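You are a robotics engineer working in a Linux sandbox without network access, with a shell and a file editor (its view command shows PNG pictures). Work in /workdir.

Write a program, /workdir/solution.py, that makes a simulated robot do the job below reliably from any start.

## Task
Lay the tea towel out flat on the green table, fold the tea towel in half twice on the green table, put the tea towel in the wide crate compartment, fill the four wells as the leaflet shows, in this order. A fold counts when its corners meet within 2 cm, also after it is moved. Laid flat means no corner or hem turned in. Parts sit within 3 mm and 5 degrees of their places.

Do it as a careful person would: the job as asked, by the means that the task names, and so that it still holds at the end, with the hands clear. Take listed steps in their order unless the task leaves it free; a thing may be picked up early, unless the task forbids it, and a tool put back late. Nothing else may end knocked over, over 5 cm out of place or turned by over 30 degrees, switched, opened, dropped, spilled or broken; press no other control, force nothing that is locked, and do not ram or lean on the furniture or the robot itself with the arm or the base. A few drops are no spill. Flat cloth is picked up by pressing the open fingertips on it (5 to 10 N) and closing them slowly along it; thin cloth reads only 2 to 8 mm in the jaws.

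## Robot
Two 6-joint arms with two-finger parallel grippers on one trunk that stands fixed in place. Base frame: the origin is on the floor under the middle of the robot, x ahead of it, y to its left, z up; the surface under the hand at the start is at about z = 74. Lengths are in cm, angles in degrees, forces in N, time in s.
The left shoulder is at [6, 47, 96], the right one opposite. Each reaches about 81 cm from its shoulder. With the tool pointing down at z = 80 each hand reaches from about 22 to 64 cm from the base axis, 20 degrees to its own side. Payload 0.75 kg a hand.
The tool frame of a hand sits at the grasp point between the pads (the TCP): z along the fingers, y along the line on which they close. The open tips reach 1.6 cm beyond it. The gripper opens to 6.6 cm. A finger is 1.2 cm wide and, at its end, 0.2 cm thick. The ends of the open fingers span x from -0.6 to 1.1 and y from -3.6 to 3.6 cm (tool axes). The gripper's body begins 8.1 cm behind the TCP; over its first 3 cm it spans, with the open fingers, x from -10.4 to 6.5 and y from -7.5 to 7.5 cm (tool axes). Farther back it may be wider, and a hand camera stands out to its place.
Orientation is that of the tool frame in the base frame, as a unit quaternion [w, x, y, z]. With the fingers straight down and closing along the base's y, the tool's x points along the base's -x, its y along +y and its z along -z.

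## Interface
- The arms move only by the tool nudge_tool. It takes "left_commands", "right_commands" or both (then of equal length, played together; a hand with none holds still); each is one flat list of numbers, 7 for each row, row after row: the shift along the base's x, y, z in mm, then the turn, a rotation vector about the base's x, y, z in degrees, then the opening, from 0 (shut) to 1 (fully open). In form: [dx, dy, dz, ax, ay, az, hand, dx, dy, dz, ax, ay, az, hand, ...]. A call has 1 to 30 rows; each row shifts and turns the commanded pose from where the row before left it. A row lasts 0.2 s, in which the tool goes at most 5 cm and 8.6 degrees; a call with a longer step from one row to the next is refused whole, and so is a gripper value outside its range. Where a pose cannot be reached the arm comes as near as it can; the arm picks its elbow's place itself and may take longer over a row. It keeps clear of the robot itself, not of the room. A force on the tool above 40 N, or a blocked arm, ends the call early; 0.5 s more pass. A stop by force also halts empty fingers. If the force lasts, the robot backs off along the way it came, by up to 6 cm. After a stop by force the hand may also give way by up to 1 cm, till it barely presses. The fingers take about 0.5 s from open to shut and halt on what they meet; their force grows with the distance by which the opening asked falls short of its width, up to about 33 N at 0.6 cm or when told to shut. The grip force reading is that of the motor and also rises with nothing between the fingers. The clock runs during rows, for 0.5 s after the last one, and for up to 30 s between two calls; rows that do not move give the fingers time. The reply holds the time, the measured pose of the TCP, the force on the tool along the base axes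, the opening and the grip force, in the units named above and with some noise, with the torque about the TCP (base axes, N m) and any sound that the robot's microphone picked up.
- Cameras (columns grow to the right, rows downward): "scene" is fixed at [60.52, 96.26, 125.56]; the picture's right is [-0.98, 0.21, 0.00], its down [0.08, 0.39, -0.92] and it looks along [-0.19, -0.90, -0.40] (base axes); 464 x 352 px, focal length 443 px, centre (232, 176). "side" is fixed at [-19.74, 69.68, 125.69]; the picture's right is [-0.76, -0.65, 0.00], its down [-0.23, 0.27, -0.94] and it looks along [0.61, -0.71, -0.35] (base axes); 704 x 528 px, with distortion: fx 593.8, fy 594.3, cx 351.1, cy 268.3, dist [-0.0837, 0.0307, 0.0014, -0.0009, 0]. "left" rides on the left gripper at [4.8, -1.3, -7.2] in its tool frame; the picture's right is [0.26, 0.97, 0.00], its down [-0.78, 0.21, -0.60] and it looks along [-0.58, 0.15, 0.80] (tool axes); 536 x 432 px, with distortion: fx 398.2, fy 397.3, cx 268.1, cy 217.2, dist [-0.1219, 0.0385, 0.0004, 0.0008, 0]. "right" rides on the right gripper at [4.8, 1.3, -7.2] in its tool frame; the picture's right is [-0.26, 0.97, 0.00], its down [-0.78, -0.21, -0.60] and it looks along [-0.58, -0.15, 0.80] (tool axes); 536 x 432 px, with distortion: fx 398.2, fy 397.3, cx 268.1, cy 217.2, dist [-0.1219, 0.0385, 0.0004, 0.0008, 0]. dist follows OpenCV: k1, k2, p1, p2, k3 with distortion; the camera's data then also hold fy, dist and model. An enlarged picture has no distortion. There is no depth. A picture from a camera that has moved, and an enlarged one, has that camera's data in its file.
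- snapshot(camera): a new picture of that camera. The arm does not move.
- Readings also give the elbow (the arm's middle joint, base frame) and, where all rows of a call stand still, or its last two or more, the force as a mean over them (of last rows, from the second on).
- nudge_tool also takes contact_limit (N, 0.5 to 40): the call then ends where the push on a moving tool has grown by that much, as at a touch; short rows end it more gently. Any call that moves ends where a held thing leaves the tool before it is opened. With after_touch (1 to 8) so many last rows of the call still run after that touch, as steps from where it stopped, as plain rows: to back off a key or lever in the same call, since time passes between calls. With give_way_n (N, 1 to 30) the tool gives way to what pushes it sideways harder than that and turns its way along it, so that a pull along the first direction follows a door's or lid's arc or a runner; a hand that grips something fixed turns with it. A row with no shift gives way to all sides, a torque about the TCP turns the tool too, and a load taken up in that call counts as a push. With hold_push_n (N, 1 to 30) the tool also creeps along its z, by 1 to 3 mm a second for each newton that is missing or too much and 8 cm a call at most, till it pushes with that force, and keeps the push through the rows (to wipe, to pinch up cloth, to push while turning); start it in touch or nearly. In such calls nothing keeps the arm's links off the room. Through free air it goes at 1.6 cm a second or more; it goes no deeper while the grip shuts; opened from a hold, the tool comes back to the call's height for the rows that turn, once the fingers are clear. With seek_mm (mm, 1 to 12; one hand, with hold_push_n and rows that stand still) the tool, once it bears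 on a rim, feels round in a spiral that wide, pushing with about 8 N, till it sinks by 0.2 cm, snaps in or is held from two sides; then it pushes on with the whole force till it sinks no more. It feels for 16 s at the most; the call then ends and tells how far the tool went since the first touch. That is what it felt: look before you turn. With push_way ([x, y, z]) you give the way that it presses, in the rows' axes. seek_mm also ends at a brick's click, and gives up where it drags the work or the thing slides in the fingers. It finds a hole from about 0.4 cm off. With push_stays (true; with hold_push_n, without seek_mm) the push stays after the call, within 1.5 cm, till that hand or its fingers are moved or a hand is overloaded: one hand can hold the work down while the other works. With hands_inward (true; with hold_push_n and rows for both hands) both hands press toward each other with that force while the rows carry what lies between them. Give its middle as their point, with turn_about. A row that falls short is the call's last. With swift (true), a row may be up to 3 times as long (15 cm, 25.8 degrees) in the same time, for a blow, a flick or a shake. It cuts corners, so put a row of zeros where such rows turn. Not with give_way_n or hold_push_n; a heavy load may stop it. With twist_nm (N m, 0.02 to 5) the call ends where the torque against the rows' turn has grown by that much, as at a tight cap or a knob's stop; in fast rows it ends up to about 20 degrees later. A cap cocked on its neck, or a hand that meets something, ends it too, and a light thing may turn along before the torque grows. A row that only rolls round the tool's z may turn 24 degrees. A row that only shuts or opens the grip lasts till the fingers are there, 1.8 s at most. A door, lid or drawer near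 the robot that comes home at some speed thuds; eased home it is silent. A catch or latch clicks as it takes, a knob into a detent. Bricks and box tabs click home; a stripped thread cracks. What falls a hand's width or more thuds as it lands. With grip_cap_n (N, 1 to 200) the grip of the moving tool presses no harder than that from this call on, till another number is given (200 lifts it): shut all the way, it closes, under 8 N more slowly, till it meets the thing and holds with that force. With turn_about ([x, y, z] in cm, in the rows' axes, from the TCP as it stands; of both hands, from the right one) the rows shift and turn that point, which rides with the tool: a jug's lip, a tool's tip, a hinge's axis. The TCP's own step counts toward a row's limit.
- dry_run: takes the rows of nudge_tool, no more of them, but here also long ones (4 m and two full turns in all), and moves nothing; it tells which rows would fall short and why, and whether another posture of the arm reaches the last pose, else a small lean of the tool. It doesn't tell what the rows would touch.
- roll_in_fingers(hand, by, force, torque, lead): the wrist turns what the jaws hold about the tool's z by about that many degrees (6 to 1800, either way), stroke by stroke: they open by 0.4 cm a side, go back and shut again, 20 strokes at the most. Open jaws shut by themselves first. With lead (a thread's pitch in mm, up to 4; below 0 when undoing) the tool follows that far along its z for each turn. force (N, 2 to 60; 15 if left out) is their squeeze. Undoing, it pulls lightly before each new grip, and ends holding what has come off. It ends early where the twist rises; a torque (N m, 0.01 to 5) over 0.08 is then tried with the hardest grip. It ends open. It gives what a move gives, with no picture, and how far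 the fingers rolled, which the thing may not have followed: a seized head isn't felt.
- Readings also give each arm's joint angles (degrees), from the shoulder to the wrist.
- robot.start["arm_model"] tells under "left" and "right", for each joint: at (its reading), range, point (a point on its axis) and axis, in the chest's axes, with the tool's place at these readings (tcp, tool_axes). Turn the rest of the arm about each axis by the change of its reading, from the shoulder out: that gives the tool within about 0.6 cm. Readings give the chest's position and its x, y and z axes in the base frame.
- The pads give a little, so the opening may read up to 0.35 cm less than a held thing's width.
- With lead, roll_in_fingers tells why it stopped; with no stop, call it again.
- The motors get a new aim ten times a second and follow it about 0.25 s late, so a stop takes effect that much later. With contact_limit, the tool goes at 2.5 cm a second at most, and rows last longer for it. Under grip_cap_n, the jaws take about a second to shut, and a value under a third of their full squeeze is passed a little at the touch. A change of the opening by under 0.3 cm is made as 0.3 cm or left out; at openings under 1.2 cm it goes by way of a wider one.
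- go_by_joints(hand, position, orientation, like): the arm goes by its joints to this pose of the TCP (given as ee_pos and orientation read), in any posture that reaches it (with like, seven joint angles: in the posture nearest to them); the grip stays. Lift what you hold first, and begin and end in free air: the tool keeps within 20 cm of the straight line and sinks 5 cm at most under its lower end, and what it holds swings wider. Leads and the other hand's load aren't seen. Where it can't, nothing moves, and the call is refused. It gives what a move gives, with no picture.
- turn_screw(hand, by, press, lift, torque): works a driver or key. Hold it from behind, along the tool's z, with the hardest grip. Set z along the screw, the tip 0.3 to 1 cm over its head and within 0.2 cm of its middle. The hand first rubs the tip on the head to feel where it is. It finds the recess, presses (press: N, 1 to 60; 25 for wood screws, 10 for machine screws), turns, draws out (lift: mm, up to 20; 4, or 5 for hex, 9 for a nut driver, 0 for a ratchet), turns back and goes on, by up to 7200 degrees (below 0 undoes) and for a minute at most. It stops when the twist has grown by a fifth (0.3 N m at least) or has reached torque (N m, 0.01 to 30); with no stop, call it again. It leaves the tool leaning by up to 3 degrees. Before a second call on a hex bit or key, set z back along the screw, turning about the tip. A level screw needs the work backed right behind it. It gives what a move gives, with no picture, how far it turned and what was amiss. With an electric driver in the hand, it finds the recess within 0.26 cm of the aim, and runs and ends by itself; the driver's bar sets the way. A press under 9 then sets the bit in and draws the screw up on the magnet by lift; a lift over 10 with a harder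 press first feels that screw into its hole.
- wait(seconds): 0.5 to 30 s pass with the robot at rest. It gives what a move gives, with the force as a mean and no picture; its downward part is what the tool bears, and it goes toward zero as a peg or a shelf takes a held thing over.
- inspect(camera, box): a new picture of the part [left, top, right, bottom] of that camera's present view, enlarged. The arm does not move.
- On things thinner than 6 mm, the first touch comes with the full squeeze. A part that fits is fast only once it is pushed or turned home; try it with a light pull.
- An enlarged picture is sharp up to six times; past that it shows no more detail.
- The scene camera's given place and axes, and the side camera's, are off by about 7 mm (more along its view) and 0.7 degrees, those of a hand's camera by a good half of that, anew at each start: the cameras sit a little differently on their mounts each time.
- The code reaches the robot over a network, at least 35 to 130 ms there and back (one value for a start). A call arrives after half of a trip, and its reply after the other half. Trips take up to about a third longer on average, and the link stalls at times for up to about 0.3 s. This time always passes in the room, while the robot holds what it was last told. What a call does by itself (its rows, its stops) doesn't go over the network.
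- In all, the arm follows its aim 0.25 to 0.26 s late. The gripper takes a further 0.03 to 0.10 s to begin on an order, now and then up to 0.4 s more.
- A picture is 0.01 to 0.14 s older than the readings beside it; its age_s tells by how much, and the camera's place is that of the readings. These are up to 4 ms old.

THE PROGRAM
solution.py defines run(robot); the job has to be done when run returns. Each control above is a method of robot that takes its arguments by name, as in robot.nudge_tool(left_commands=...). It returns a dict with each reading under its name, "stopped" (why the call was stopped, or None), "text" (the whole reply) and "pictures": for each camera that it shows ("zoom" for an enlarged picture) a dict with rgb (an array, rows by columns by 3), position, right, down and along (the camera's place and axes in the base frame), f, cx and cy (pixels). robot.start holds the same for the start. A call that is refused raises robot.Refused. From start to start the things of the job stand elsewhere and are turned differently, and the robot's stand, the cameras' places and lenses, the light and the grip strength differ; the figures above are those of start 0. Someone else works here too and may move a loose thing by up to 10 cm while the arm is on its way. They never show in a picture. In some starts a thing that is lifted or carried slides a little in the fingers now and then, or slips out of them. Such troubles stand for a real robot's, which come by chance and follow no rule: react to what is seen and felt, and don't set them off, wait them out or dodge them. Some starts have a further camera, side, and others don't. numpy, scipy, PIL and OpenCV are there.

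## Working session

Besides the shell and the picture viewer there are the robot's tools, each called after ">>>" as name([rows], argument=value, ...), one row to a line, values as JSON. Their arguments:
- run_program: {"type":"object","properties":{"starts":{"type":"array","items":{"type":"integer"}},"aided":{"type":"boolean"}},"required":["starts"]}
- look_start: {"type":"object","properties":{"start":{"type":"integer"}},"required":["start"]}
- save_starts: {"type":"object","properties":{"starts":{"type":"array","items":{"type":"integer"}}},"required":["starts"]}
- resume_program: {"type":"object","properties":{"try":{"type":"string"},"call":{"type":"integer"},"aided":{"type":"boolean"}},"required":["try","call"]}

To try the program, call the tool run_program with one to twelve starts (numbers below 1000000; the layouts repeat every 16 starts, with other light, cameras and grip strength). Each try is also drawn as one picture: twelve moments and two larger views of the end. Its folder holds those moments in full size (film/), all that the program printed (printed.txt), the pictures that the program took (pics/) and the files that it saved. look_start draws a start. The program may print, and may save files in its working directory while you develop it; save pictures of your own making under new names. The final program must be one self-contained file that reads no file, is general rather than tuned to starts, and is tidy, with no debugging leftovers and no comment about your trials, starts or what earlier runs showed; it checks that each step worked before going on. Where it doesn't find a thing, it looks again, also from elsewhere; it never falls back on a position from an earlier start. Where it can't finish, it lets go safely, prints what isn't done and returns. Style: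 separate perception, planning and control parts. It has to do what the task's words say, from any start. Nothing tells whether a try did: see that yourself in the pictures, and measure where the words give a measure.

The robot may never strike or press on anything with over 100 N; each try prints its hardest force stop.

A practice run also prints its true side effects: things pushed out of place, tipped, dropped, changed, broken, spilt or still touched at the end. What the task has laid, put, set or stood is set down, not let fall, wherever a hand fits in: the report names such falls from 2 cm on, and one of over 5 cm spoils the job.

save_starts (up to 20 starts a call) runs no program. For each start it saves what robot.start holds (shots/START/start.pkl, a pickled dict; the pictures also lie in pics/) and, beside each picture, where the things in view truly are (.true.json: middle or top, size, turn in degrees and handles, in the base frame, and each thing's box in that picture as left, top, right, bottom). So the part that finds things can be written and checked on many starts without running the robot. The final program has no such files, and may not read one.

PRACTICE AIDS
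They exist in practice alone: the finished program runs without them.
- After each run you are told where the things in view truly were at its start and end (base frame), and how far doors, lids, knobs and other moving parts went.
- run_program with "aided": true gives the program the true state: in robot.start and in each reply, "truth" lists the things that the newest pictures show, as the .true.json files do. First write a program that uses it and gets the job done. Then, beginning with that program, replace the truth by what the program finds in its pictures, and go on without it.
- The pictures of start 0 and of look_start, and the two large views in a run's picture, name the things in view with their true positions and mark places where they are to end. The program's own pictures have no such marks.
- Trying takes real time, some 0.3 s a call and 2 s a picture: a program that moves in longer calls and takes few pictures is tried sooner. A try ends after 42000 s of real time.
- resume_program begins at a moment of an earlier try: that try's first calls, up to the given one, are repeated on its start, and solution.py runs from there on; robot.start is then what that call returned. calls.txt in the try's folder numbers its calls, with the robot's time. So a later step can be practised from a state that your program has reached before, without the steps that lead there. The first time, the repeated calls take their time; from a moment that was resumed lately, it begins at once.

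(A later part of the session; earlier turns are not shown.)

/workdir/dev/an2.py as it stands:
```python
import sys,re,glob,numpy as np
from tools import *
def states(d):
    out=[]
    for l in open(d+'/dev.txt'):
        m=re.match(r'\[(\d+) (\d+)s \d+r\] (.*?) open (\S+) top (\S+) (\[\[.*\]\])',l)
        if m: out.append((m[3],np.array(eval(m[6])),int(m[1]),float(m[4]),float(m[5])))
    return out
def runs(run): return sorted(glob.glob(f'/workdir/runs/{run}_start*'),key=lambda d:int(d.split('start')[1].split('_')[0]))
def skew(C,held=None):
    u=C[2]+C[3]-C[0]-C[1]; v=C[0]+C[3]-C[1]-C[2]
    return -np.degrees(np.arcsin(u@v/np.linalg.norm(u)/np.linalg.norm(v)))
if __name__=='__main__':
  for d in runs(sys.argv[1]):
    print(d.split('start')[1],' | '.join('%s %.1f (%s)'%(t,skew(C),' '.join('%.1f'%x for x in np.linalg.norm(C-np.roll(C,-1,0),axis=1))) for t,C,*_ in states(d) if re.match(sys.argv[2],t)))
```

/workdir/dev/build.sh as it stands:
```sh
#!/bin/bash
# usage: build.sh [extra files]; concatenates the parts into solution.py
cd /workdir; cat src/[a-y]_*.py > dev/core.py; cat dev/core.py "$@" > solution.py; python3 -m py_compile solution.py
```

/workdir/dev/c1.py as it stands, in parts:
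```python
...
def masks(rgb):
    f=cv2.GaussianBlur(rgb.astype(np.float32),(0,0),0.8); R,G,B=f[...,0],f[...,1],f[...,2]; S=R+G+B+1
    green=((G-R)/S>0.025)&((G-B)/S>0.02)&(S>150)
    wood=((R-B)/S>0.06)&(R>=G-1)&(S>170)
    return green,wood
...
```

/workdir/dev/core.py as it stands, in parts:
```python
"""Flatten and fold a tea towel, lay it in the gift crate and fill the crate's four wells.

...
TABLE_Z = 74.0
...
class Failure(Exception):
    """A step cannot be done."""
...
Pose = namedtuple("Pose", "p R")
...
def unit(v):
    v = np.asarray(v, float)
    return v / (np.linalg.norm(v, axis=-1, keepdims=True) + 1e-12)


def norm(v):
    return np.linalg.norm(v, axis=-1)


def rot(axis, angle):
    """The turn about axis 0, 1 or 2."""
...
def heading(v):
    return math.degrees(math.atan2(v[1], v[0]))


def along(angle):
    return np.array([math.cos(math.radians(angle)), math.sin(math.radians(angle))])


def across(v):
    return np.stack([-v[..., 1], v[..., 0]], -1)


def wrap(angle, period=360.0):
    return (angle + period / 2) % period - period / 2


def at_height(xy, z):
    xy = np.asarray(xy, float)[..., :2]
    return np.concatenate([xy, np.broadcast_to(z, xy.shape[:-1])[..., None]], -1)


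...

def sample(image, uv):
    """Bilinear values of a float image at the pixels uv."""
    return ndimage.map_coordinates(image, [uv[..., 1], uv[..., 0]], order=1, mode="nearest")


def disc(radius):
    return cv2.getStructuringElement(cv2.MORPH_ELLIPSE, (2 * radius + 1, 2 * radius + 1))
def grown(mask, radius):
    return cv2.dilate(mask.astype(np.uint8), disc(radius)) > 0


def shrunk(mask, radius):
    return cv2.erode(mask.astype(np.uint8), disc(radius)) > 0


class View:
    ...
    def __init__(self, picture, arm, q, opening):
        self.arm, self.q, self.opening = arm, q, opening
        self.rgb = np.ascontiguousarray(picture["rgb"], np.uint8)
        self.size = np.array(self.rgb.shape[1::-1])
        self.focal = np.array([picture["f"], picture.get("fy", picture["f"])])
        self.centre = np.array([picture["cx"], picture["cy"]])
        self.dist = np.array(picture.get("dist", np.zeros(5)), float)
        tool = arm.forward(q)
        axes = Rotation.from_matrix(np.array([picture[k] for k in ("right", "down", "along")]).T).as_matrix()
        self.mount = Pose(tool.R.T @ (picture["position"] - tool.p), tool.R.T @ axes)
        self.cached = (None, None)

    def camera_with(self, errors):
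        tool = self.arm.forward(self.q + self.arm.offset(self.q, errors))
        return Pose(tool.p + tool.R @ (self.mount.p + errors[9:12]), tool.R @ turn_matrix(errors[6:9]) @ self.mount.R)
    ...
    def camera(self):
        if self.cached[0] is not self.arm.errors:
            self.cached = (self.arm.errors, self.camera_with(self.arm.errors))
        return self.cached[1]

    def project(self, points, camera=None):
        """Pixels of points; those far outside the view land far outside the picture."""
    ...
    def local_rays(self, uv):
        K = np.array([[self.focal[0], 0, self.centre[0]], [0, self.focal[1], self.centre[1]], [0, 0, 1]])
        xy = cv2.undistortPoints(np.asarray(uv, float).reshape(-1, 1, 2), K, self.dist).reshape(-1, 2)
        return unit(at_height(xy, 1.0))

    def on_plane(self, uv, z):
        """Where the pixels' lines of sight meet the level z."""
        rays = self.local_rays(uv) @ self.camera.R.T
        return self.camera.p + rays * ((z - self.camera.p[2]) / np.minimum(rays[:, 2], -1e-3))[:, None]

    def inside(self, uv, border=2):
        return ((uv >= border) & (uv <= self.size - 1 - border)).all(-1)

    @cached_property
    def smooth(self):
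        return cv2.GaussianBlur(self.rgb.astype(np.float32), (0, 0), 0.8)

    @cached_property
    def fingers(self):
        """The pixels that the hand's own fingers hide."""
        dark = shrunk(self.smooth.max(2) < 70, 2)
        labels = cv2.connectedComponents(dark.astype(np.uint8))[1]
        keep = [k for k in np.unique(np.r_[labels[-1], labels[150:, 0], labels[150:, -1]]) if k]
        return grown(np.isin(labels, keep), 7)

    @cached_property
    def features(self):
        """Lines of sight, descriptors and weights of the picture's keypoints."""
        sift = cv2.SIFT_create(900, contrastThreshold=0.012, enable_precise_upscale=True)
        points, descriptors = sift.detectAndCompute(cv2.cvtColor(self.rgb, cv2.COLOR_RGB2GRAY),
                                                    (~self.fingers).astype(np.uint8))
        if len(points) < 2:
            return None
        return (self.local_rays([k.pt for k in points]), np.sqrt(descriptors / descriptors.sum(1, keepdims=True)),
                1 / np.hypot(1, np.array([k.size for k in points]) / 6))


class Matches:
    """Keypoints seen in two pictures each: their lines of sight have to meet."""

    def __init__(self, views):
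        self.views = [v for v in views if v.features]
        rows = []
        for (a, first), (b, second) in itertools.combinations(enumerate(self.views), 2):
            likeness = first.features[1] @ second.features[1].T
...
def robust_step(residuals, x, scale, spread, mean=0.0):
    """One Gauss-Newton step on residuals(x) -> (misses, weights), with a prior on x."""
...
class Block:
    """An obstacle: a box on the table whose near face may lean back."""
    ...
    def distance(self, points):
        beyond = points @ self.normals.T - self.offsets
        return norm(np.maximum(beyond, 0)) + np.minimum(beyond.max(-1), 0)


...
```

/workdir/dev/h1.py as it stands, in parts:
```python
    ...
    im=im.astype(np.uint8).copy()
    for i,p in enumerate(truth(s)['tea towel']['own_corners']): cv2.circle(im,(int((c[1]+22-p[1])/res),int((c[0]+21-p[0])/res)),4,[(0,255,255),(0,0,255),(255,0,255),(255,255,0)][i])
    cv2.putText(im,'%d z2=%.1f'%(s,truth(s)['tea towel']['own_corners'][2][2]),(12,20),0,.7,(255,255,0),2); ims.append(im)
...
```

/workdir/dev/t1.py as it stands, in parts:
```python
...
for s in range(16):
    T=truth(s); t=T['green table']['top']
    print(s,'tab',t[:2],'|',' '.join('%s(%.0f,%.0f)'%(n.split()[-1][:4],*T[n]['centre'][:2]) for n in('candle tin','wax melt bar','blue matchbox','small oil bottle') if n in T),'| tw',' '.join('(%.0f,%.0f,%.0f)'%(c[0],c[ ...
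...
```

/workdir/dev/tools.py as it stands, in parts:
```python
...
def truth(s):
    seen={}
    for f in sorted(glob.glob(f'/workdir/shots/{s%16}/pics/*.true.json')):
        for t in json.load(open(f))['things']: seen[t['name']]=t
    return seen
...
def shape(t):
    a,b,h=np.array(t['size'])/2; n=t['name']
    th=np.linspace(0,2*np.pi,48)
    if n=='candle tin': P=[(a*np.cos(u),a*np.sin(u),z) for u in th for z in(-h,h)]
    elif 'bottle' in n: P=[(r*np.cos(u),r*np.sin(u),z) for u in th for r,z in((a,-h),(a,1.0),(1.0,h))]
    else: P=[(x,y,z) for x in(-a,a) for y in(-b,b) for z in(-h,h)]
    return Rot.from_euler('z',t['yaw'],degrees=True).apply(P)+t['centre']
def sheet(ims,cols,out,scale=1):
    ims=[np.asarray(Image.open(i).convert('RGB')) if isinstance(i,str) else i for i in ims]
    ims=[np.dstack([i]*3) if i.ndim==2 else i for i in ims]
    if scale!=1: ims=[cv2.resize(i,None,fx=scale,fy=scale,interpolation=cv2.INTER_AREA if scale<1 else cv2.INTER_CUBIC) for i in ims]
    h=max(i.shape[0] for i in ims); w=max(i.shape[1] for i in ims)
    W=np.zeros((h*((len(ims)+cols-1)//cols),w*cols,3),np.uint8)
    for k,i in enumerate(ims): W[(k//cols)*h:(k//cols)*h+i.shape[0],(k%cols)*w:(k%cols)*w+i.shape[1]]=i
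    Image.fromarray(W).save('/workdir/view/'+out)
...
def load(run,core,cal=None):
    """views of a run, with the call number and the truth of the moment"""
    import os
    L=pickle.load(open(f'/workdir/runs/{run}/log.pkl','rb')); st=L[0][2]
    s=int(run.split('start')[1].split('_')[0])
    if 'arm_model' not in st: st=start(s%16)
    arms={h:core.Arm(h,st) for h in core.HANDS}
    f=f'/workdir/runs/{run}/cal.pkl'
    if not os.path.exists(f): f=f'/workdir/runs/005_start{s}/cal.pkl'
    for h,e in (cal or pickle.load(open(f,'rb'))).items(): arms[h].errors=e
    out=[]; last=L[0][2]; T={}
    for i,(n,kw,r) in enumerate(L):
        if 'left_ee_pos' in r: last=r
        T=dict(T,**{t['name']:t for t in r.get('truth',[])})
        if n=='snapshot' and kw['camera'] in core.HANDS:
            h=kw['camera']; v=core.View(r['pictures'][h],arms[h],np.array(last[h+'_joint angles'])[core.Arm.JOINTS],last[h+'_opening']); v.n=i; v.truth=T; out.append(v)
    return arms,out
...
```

```bash
cd /workdir/dev; python3 - <<'EOF'
from an2 import *
N=('candle tin','wax melt bar','blue matchbox','small oil bottle')
for run in ['011','012','013','014','015','016','017','018','019']:
  for d in runs(run):
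    if not any('held thing left' in l for l in open(d+'/dev.txt')): continue
    L=pickle.load(open(d+'/log.pkl','rb')); last=L[0][2]
    for i,(n,kw,r) in enumerate(L):
        if r.get('stopped') and 'held thing' in r['stopped']:
            h='left' if 'left hand' in r['stopped'] else 'right'; p=np.array(r[h+'_ee_pos']); op=last[h+'_opening']; T={}
            for _,_,rr in L[i:]:
                for t in rr.get('truth',[]): T.setdefault(t['name'],t)
            T={k:t for k,t in T.items() if k in N}
            t=min(T.values(),key=lambda t:np.linalg.norm(np.array(t['centre'])[:2]-p[:2]))
            print(d.split('/')[-1],i,h[0],'op',op,'->',r[h+'_opening'],'z0 %.1f'%last[h+'_ee_pos'][2],'at',p.round(0),(t['name'].split()[-1],t['centre'],t['tilt']) if op>1 else 'cloth')
        if 'left_ee_pos' in r: last=r
EOF
```

```text
011_start3 47 l op 5.32 -> 0.46 z0 77.9 at [43. 41. 87.] ('bottle', [48.1, 42.6, 77.8], 0)
011_start37 41 l op 1.74 -> 0.0 z0 79.6 at [30. 36. 89.] ('bar', [29.0, 36.2, 76.5], 90)
011_start53 94 r op 0.11 -> 0.04 z0 75.8 at [ 57. -12.  77.] cloth
011_start69 109 l op 4.61 -> 0.94 z0 75.8 at [38. 33. 76.] ('bottle', [36.1, 50.3, 77.8], 0)
012_start19 58 l op 0.02 -> 0.0 z0 75.8 at [55. 12. 77.] cloth
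012_start51 57 l op 0.0 -> 0.0 z0 75.8 at [55. 12. 77.] cloth
012_start67 46 l op 6.6 -> 3.31 z0 81.0 at [44. 34. 78.] ('tin', [41.3, 35.7, 76.7], 89)
012_start67 55 l op 5.71 -> 0.96 z0 79.0 at [42. 35. 86.] ('tin', [39.5, 35.4, 76.7], 89)
012_start83 47 l op 5.3 -> 0.66 z0 77.7 at [44. 37. 87.] ('tin', [45.8, 34.1, 76.8], 0)
013_start5 56 r op 5.39 -> 1.21 z0 75.6 at [29.  7. 76.] ('bottle', [36.0, 50.1, 77.8], 0)
013_start21 56 r op 5.41 -> 0.9 z0 75.7 at [29.  9. 76.] ('bottle', [36.1, 50.2, 77.8], 0)
013_start53 17 l op 2.81 -> 0.0 z0 77.7 at [34. 42. 87.] ('bottle', [33.2, 40.7, 77.8], 0)
013_start83 92 r op 0.82 -> 0.23 z0 76.0 at [28.  8. 79.] cloth
014_start37 42 r op 0.15 -> 0.0 z0 78.4 at [30.  6. 95.] cloth
014_start51 11 l op 1.74 -> 0.0 z0 79.3 at [59. 25. 89.] ('bar', [58.6, 24.5, 77.7], 0)
015_start51 11 l op 3.09 -> 0.0 z0 78.2 at [53. 43. 88.] ('bottle', [48.6, 42.5, 77.8], 0)
015_start67 33 l op 0.19 -> 0.0 z0 75.8 at [55. 10. 78.] cloth
015_start85 17 l op 2.89 -> 0.0 z0 77.6 at [60. 45. 89.] ('tin', [59.0, 48.4, 76.8], 0)
016_start21 59 l op 0.14 -> 0.0 z0 75.7 at [31. 31. 78.] cloth
016_start37 11 l op 1.74 -> 0.0 z0 79.4 at [29. 36. 89.] ('bar', [26.7, 35.2, 77.7], 0)
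016_start37 17 l op 3.0 -> 0.0 z0 78.1 at [35. 40. 87.] ('bottle', [33.1, 40.7, 77.8], 0)
016_start37 60 l op 0.0 -> 0.0 z0 75.8 at [35. 30. 78.] cloth
016_start51 5 l op 1.74 -> 0.0 z0 79.8 at [60. 25. 89.] ('bar', [59.7, 25.2, 77.7], 0)
016_start85 61 r op 0.0 -> 0.0 z0 75.7 at [35. -8. 78.] cloth
017_start83 27 l op 5.3 -> 1.29 z0 77.6 at [46. 35. 87.] ('tin', [44.6, 35.1, 76.8], 0)
018_start53 107 l op 0.0 -> 0.0 z0 75.8 at [30. 33. 78.] cloth
018_start85 20 l op 2.92 -> 0.11 z0 77.7 at [44. 41. 89.] ('bottle', [46.0, 39.5, 77.8], 0)
019_start21 13 l op 1.73 -> 0.0 z0 79.5 at [30. 35. 89.] ('bar', [26.2, 35.1, 77.7], 0)
```

```bash
cd /workdir/dev; cat > k1.py <<'EOF'
from tools import *
import core
from core import *
S=[0,1,2,3,4,5,8,9,12,13,14,15]
N=('candle tin','wax melt bar','blue matchbox','small oil bottle')
def chroma(v):
    f=v.smooth+4; c=np.log(f[...,[0,2]]/f[...,1:2])
    g=(c[...,0]<-.11)&(c[...,1]<-.08)&(f[...,1]>70)&(f[...,1]<250)
    t=np.median(c[g],0) if g.mean()>.02 else np.array([-.19,-.23])
    return c-t
W=np.full((4*230,4*460,3),255,np.uint8); H={}; ims=[]
for s in S:
    arms,V=load(f'005_start{s}',core); V=V[:20]; T=truth(s); best={}
    for v in V:
        c=chroma(v)
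        for n in N+('tea towel','gift crate'):
            if n=='tea towel': P=np.array(T[n]['own_corners'])*.7+np.array(T[n]['centre'])*.3
            elif n=='gift crate':
                c0=T['green table']['centre']; P=np.array([[c0[0]-13+a,c0[1]-30+b,77] for a in(-12,12) for b in(-12,12)])
            else: P=shape(T[n])
            u=v.project(P)
            if not v.inside(u).all(): continue
            m=np.zeros(v.rgb.shape[:2],np.uint8); cv2.fillConvexPoly(m,cv2.convexHull(u.astype(np.int32)),1)
            if (v.fingers&(m>0)).mean()>m.mean()*.1 and 'bott' not in n and 'match' not in n: continue
            if n in N and m.sum()>best.get(n,(0,))[0] and (v.fingers&(m>0)).sum()<10: best[n]=(m.sum(),v,u.mean(0))
            m=shrunk(m,2)&~v.fingers; H.setdefault(n,[]).append(c[m][::3 if n in N else 40])
    if s in(0,3,8,14):
      for n in N:
        if n in best: ims.append(cv2.resize(cv2.getRectSubPix(best[n][1].rgb,(130,130),tuple(best[n][2])),(260,260),interpolation=cv2.INTER_CUBIC))
out=[]
for n,c in H.items():
    c=np.vstack(c); h=np.histogram2d(-c[:,1],c[:,0],bins=(130,130),range=((-1.3,1.3),(-1,1.6)))[0]; im=cv2.resize((255*np.log1p(h)/np.log1p(h.max())).astype(np.uint8),(260,260),interpolation=cv2.INTER_NEAREST); im=np.dstack([im]*3)
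    for k in np.arange(-1,1.6,.5): cv2.line(im,(int((k+1)*100),0),(int((k+1)*100),260),(200,0,0) if k==0 else (0,0,140)); cv2.line(im,(0,int((1.3-k)*100)),(260,int((1.3-k)*100)),(200,0,0) if k==0 else (0,0,140))
    cv2.putText(im,n,(4,14),0,.5,(255,255,0)); out.append(im)
sheet(out+ims[:15],7,'a.png')
EOF
python3 k1.py
```

```text
Traceback (most recent call last):
  File "/workdir/dev/k1.py", line 19, in <module>
    c0=T['green table']['centre']; P=np.array([[c0[0]-13+a,c0[1]-30+b,77] for a in(-12,12) for b in(-12,12)])
       ~~~~~~~~~~~~~~~~^^^^^^^^^^
KeyError: 'centre'
```

View /workdir/view/a.png

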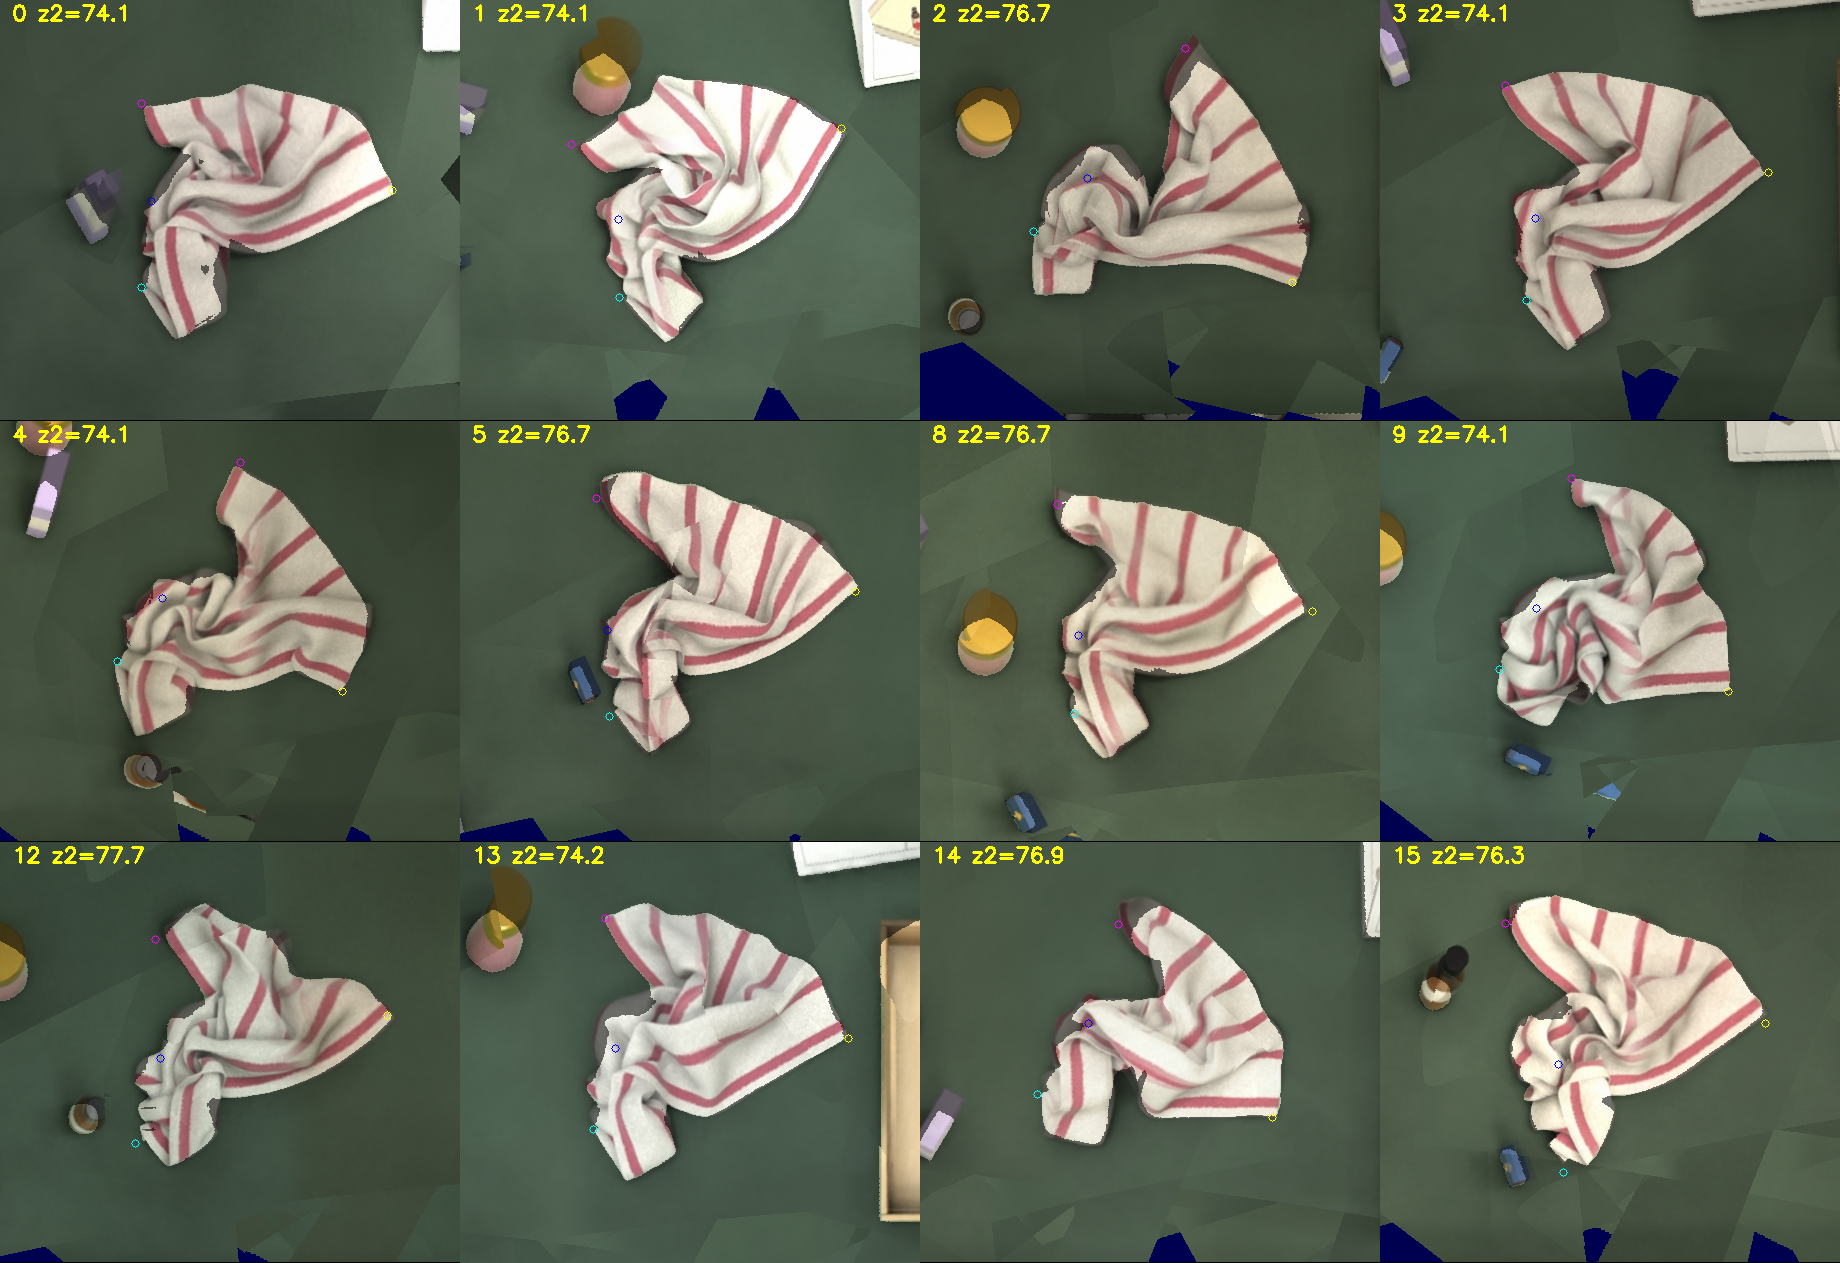

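```bash
cd /workdir/dev; sed -i "s/T\['green table'\]\['centre'\]/T['green table']['top']/" k1.py; python3 k1.py && echo ok
```

```text
ok
```

View /workdir/view/a.png

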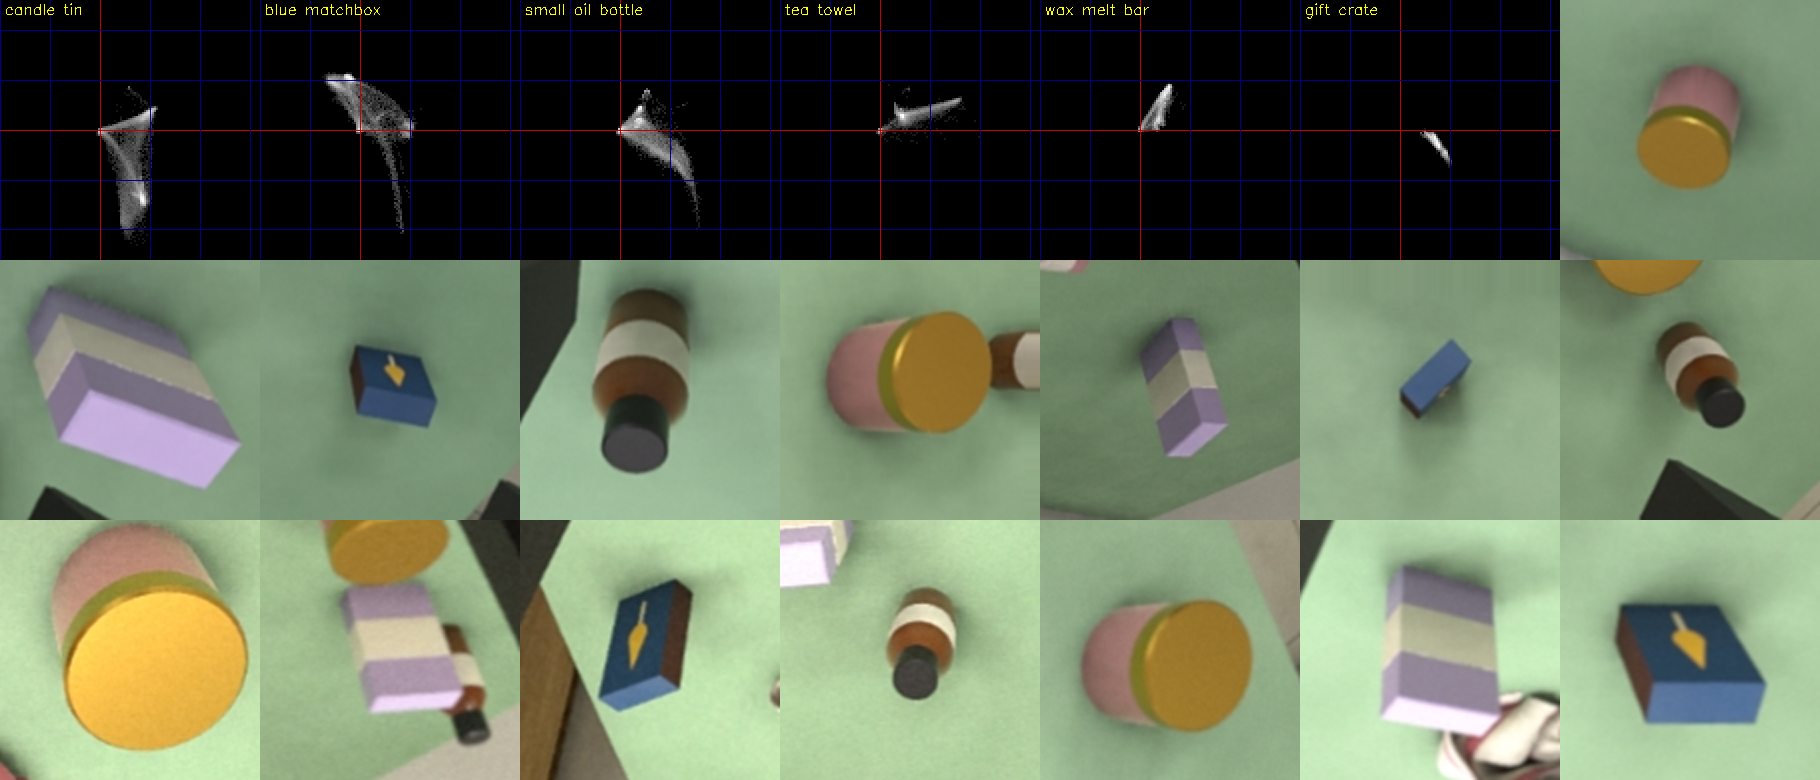

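```bash
cd /workdir; python3 - <<'EOF'
p='src/b_view.py'; s=open(p).read()
s=s.replace('''def sample(image, uv):
    """Bilinear values of a float image at the pixels uv."""
    return ndimage.map_coordinates(image, [uv[..., 1], uv[..., 0]], order=1, mode="nearest")


def disc''','''# Ranges of log(red / green) and log(blue / green), both taken against the table's own.
COLOURS = {
    "table": (-0.15, 0.085, -0.11, 0.11), "cloth": (0.085, 2.0, -0.03, 0.6), "red": (0.48, 2.0, 0.08, 0.6),
    "wood": (0.2, 0.7, -0.5, -0.03), "gold": (0.15, 0.62, -2.0, -0.5), "lilac": (0.17, 0.42, 0.31, 0.7),
    "blue": (-0.8, 0.0, 0.3, 1.2), "amber": (0.56, 1.5, -1.0, -0.15),
}


def disc''')
s=s.replace('''        self.cached = (None, None)

    def camera_with''','''        self.cached = (None, None)
        self.masks = {}

    def camera_with''')
s=s.replace('''    @cached_property
    def features(self):''','''    @cached_property
    def tint(self):
        """Each pixel's hue and brightness against the table's."""
        rgb = self.smooth + 4
        hue = np.log(rgb[..., [0, 2]] / rgb[..., 1:2])
        green = (hue[..., 0] < -0.11) & (hue[..., 1] < -0.08) & (rgb[..., 1] > 70) & (rgb[..., 1] < 250)
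        if green.mean() < 0.02:
            return hue + [0.19, 0.23], rgb.max(2) / 170
        return hue - np.median(hue[green], axis=0), rgb.max(2) / np.median(rgb[green, 1])

    def mask(self, colour):
        """The pixels of that colour."""
        if colour not in self.masks:
            (hue, light), (a0, a1, b0, b1) = self.tint, COLOURS[colour]
            found = (hue[..., 0] > a0) & (hue[..., 0] < a1) & (hue[..., 1] > b0) & (hue[..., 1] < b1)
            found &= light > {"table": 0.45, "cloth": 0.55, "lilac": 0.5}.get(colour, 0.2)
            if colour == "lilac":
                found &= self.smooth[..., 2] > self.smooth[..., 1] + 12
            self.masks[colour] = cv2.medianBlur(found.astype(np.uint8), 3) > 0
        return self.masks[colour]

    @cached_property
    def rim(self):
        """Where the bare table ends in the picture, as points on the plane at distance 1."""
        table = self.mask("table")
        uv = np.argwhere(table & ~shrunk(table, 1) & ~self.fingers)[:, ::-1]
        rays = self.local_rays(uv) if len(uv) else np.zeros((0, 3))
        return rays[:, :2] / rays[:, 2:]

    @cached_property
    def features(self):''')
s=s.replace('''    def on_plane(self, uv, z):
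        """Where the pixels' lines of sight meet the level z."""
        rays = self.local_rays(uv) @ self.camera.R.T
        return self.camera.p + rays * ((z - self.camera.p[2]) / np.minimum(rays[:, 2], -1e-3))[:, None]

''','')
open(p,'w').write(s)
EOF
cat > src/c_things.py <<'EOF'


# ======================================================================================
# Perception: table, crate, leaflet and items
# ======================================================================================

class TopView:
    """A grid on a level plane, and what the views show at each of its cells."""

    def __init__(self, views, low, high, cell, z=TABLE_Z + 0.1):
        self.low, self.cell = np.asarray(low, float), cell
        self.xy = np.dstack(np.meshgrid(*(np.arange(a, b, cell) for a, b in zip(low, high)), indexing="ij"))
        self.points = at_height(self.xy, z)
        self.pixels = {view: view.project(self.points).astype(np.float32) for view in views}

    def count(self, colour):
        """In how many of the views each cell has that colour."""
        return sum((cv2.remap(view.mask(colour).astype(np.float32), uv, None, cv2.INTER_LINEAR) > 0.5).astype(float)
                   for view, uv in self.pixels.items())

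    @cached_property
    def bare(self):
        return self.count("table") > 0

    def outside(self, blocks, margin):
        return np.all([block.distance(self.points) > margin for block in blocks], axis=0)

    def patch(self, mask, weight=1.0):
        """The connected part of a mask that weighs most, without its whiskers."""
        radius = max(1, round(0.3 / self.cell))
        labels, count = ndimage.label(grown(shrunk(mask, radius), radius + 1) & mask)
        if count == 0:
            raise Failure("a thing is not in sight")
        return labels == 1 + np.argmax(ndimage.sum(mask * weight, labels, range(1, count + 1)))


def box_points(x, y, z):
    return np.array(list(itertools.product((-x / 2, x / 2), (-y / 2, y / 2), (-z / 2, z / 2))))


def ring_points(*rings):
    return np.array([[*along(angle) * radius, z] for radius, z in rings for angle in range(0, 360, 15)])


class Solid:
    """A thing of known shape, made of convex parts, that is placed by its outline against the table."""

    def __init__(self, *parts):
        self.parts, self.points = parts, np.vstack(parts)

    def resting(self, xy, yaw, tilt=np.eye(3)):
        return Pose(at_height(xy, TABLE_Z - (self.points @ tilt[2]).min()), rot(2, yaw) @ tilt)

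    def misses(self, pose, view, rim):
        """How many pixels the rim points lie outside the outline."""
        gaps = []
        for part in self.parts:
            local = (pose.p + part @ pose.R.T - view.camera.p) @ view.camera.R
            hull = cv2.convexHull((local[:, :2] / np.maximum(local[:, 2:], 1.0)).astype(np.float32))[:, 0].astype(float)
            normals = -across(unit(np.roll(hull, -1, 0) - hull))
            gaps.append((rim @ normals.T - (hull * normals).sum(1)).max(1))
        return np.min(gaps, axis=0) * view.focal[0] - 0.8

    def fit(self, views, pose, play=2.0):
        """Shift a pose by up to about play, and turn it about the vertical, to fit the views."""
        def moved(x):
            return Pose(pose.p + [x[0], x[1], 0], rot(2, x[2] * 10) @ pose.R)

        def residuals(x):
            return np.concatenate([self.misses(moved(x), view, rim) for view, rim in rims.items()]), 0.3

        x = np.zeros(3)
        for reach in (play, play / 2, play / 4, 0.25, 0.15):
            bands = {view: max(3.0, reach * view.focal[0] / norm(pose.p - view.camera.p)) for view in views}
            rims = {view: view.rim[abs(self.misses(moved(x), view, view.rim)) < band][::2] for view, band in bands.items()}
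            for _ in range(2):
                x = robust_step(residuals, x, np.mean(list(bands.values())) / 3, np.array([play, play, 4.0]))[0]
        return moved(x)

    def silhouette(self, pose, view):
        mask = np.zeros(view.rgb.shape[:2], np.uint8)
        for part in self.parts:
            uv = view.project(pose.p + part @ pose.R.T)
            cv2.fillConvexPoly(mask, cv2.convexHull(np.round(uv).astype(np.int32)), 1)
        return mask > 0

    def agreement(self, views, pose):
        """The share of the visible outline that has table outside it, less that with table inside."""
        outer, inner = [], []
        for view in views:
            mask, table = self.silhouette(pose, view), view.mask("table")
            outer.append(table[grown(mask, 4) & ~grown(mask, 2) & ~view.fingers])
            inner.append(table[shrunk(mask, 2) & ~shrunk(mask, 4) & ~view.fingers])
        outer, inner = np.concatenate(outer), np.concatenate(inner)
        return outer.sum() / (len(outer) + 20) - 2 * inner.sum() / (len(inner) + 1)


class Item(Solid):
    """A thing for a well: its colour, its well in the crate's axes, and where below its top it is held."""

    def __init__(self, name, colour, well, hold, *parts):
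        super().__init__(*parts)
        self.name, self.colour, self.well, self.hold = name, colour, np.array(well), hold
        self.size = np.ptp(self.points, axis=0)
        self.round = len(self.points) > 8

    def coloured(self, views, pose):
        """How many pixels within the outline have the item's colour, per view."""
        return np.array([view.mask(self.colour)[self.silhouette(pose, view)].sum() for view in views])

    def top_first(self, views, pose):
        """The pose, turned end for end if the gold lid is seen at its foot."""
        if self.colour != "gold":
            return pose
        lid = Solid(self.points[self.points[:, 2] > 0], self.points[self.points[:, 2] > 0] * [1, 1, 0.5])
        poses = pose, Pose(pose.p, pose.R @ rot(0, 180))
        return max(poses, key=lambda p: sum(view.mask("gold")[lid.silhouette(p, view)].sum() for view in views))

    def identify(self, views, xy):
        """The best pose near a place, standing or else lying, and its agreement with the views."""
        standing = [(yaw, np.eye(3)) for yaw in ([0] if self.round else range(0, 180, 45))]
        lying = [(yaw, rot(0, 90)) for yaw in range(0, 360 if len(self.parts) > 1 else 180, 45)]
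        lying += [(yaw, rot(1, 90)) for yaw in range(0, 180, 45) if not self.round]
        best = (-math.inf, None)
        for guesses, handicap in ((standing, 0.0), (lying, 0.05)):
            if best[0] < 0.85:
                poses = [self.fit(views, self.resting(xy, *guess)) for guess in guesses]
                best = max([best] + [(self.agreement(views, pose) - handicap, pose) for pose in poses], key=lambda b: b[0])
        return best

    def find(self, views, blocks):
        """The item's pose on the table, or None."""
        top = TopView(views, (18, -85), (88, 62), 0.5, TABLE_Z + 3.5)
        votes = ndimage.gaussian_filter(top.count(self.colour) * top.outside(blocks, 0.5), 2.5)
        votes *= ndimage.uniform_filter(top.bare.astype(float), 25) > 0.2
        for _ in range(3):
            xy = top.xy[np.unravel_index(votes.argmax(), votes.shape)]
            if votes.max() < 0.03:
                break
            counts = self.coloured(views, self.resting(xy, 0))
            best = [views[i] for i in np.argsort(-counts)[:4] if counts[i] > 5]
            score, pose = self.identify(best, xy) if best else (0, None)
            if score > 0.5:
                return self.top_first(best, pose)
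            votes[norm(top.xy - xy) < 5] = 0
        return None


# In the order of the leaflet's steps.
ITEMS = [
    Item("candle tin", "gold", (9.52, -10.6), 1.7, ring_points((2.72, -2.8), (2.75, 2.8))),
    Item("wax melt bar", "lilac", (2.54, -10.6), 2.6, box_points(5.0, 1.8, 7.5)),
    Item("matchbox", "blue", (-3.56, -10.6), 1.8, box_points(3.6, 1.5, 5.6)),
    Item("oil bottle", "amber", (-9.82, -10.6), 3.9, ring_points((1.6, -3.8), (1.6, 1.0), (0.9, 1.9)),
         ring_points((1.0, 1.8), (1.0, 3.8))),
]
CRATE_SIZE = np.array([28.0, 28.8, 3.6])
CRATE_FLOOR_Z = TABLE_Z + 0.5
COMPARTMENT = np.array([0.0, 3.5])
CRATE = Solid(box_points(*CRATE_SIZE))
LEAFLET_SIZE = np.array([19.3, 42.0, 26.5])
LEAFLET = Solid(np.array([(x, y, z) for x, z in ((-9.65, -13.25), (9.65, -13.25), (2.0, 13.25)) for y in (-21, 21)]))


def find_left_edge(top):
    """The y at which the table ends on the left."""
    table = top.patch(top.bare)
    rows = table[(top.xy[:, 0, 0] > 26) & (top.xy[:, 0, 0] < 60) & table.any(1)]
    return float(np.percentile(top.xy[0, -1, 1] - rows[:, ::-1].argmax(1) * top.cell, 65))


def find_crate(views, top):
    """The crate's pose; its wells lie along the side to the right."""
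    wood = top.patch((top.count("wood") > 1) & ~top.bare)
    return refit_crate(views, CRATE.resting(top.xy[wood].mean(0), 0), 4.0)


def refit_crate(views, pose, play):
    views = [view for view in views if view.mask("wood").mean() > 0.08]
    pose = CRATE.fit(views, pose, play) if views else pose
    if CRATE.agreement(views, pose) < 0.3 if views else True:
        raise Failure("the crate is not in sight")
    return pose


def find_leaflet(views, top, crate):
    """The pose of the leaflet's stand, which is behind the crate."""
    x, y = top.xy[..., 0], top.xy[..., 1]
    paper = ~top.bare & (top.count("cloth") > 0) & (x > crate.p[0] + 14.5) & (x < crate.p[0] + 36) & (y < crate.p[1] + 40)
    cells = top.xy[top.patch(paper & (y > crate.p[1] - 27))]
    guess = np.percentile(cells[:, 0], 5) + LEAFLET_SIZE[0] / 2, np.percentile(cells[:, 1], 98) - LEAFLET_SIZE[1] / 2
    return LEAFLET.fit(views, LEAFLET.resting(guess, 0), 5.0)
EOF
dev/build.sh; cd dev; cat > p1.py <<'EOF'
from tools import *
import core,time,sys
from core import *
S=[int(a) for a in sys.argv[1:]] or [0,1,2,3,4,5,8,9,12,13,14,15]
N=('candle tin','wax melt bar','blue matchbox','small oil bottle'); ims=[]
for s in S:
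    arms,V=load(f'005_start{s}',core); V=V[:20]; T=truth(s); t0=time.time()
    top=TopView(V,(15,-90),(92,62),.3); e=find_left_edge(top); cr=find_crate(V,top); lf=find_leaflet(V,top,cr); c0=T['green table']['top']; t1=time.time()
    B=[Block(cr.p,heading(cr.R[:,0]),CRATE_SIZE/2,77.6),Block(lf.p,heading(lf.R[:,0]),LEAFLET_SIZE/2,100.5,.4)]
    print(s,'edge %.1f'%(e-c0[1]-59),'crate',(cr.p[:2]-[c0[0]-12.95,c0[1]-30]).round(1),'%.1f'%heading(cr.R[:,0]),'leaf',lf.p[:2].round(1),'%.0f'%heading(lf.R[:,0]),'%.2f'%LEAFLET.agreement(V,lf),T['leaflet']['centre'][:2]+[T['leaflet']['yaw']+90] if 'leaflet' in T else '',end=' | ')
    for it,n in zip(ITEMS,N):
        p=it.find(V,B)
        print(n.split()[-1][:3],None if p is None else '%s %s%s'%((p.p-T[n]['centre'])[:2].round(1),'' if it.round else '%.0f'%wrap(heading(p.R[:,0])-T[n]['yaw'],180),'' if p.R[2,2]>.9 else 'LYING'),end=' ')
    print('%.1fs %.1fs'%(t1-t0,time.time()-t1))
    for v in (V[16],V[18],V[17],V[9]):
        im=v.rgb.copy()
        for so,p in((CRATE,cr),(LEAFLET,lf)):
            m=so.silhouette(p,v); im[m&~shrunk(m,1)]=(255,0,255)
        ims.append(im)
sheet(ims[:16],4,'a.png',.8)
EOF
python3 p1.py
```

```text
0 edge 0.6 crate [-0.3 -0. ] -0.0 leaf [ 76.5 -42.9] 1 0.51  | tin [-0.3 -0.1]  bar [-0.3 -0.1] -0 mat [-0.2 -0.1] 1 bot [-0.3  0. ]  1.4s 0.7s
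1 edge 0.2 crate [-0.5 -0.5] -0.5 leaf [ 70.3 -45. ] 9 0.45 [70.7, -44.4, 10.0] | tin [-0.3 -0.4]  bar [-0.  -0.5] -3 mat [ 0.1 -0.4] -0 bot [ 0.1 -0.4]  1.4s 0.9s
2 edge 0.5 crate [-0.4 -0.1] -0.4 leaf [ 72.3 -40. ] 5 0.53  | tin [-0.3 -0.1]  bar None mat [-0.  0.] -10 bot [-0.2  0.1]  1.3s 1.6s
3 edge 0.8 crate [0.1 0.3] 0.8 leaf [ 74.3 -24.3] 6 0.65  | tin [-0.7  0.2]  bar [-0.6  0.4] 0 mat [-0.5  0.1] 1 bot [-0.9  0.2]  1.3s 1.3s
4 edge 1.2 crate [0.4 0.2] 0.6 leaf [ 72.2 -47.7] 13 0.48  | tin [-0.3  0.7]  bar [0.2 1.3] -27 mat [-0.5  0.4] -0 bot [-0.2  0.1]  1.0s 0.8sTraceback (most recent call last):
  File "/workdir/dev/p1.py", line 8, in <module>
    top=TopView(V,(15,-90),(92,62),.3); e=find_left_edge(top); cr=find_crate(V,top); lf=find_leaflet(V,top,cr); c0=T['green table']['top']; t1=time.time()
                                                                  ~~~~~~~~~~^^^^^^^
  File "/workdir/dev/core.py", line 529, in find_crate
    return refit_crate(views, CRATE.resting(top.xy[wood].mean(0), 0), 4.0)
  File "/workdir/dev/core.py", line 536, in refit_crate
    raise Failure("the crate is not in sight")
core.Failure: the crate is not in sight
```

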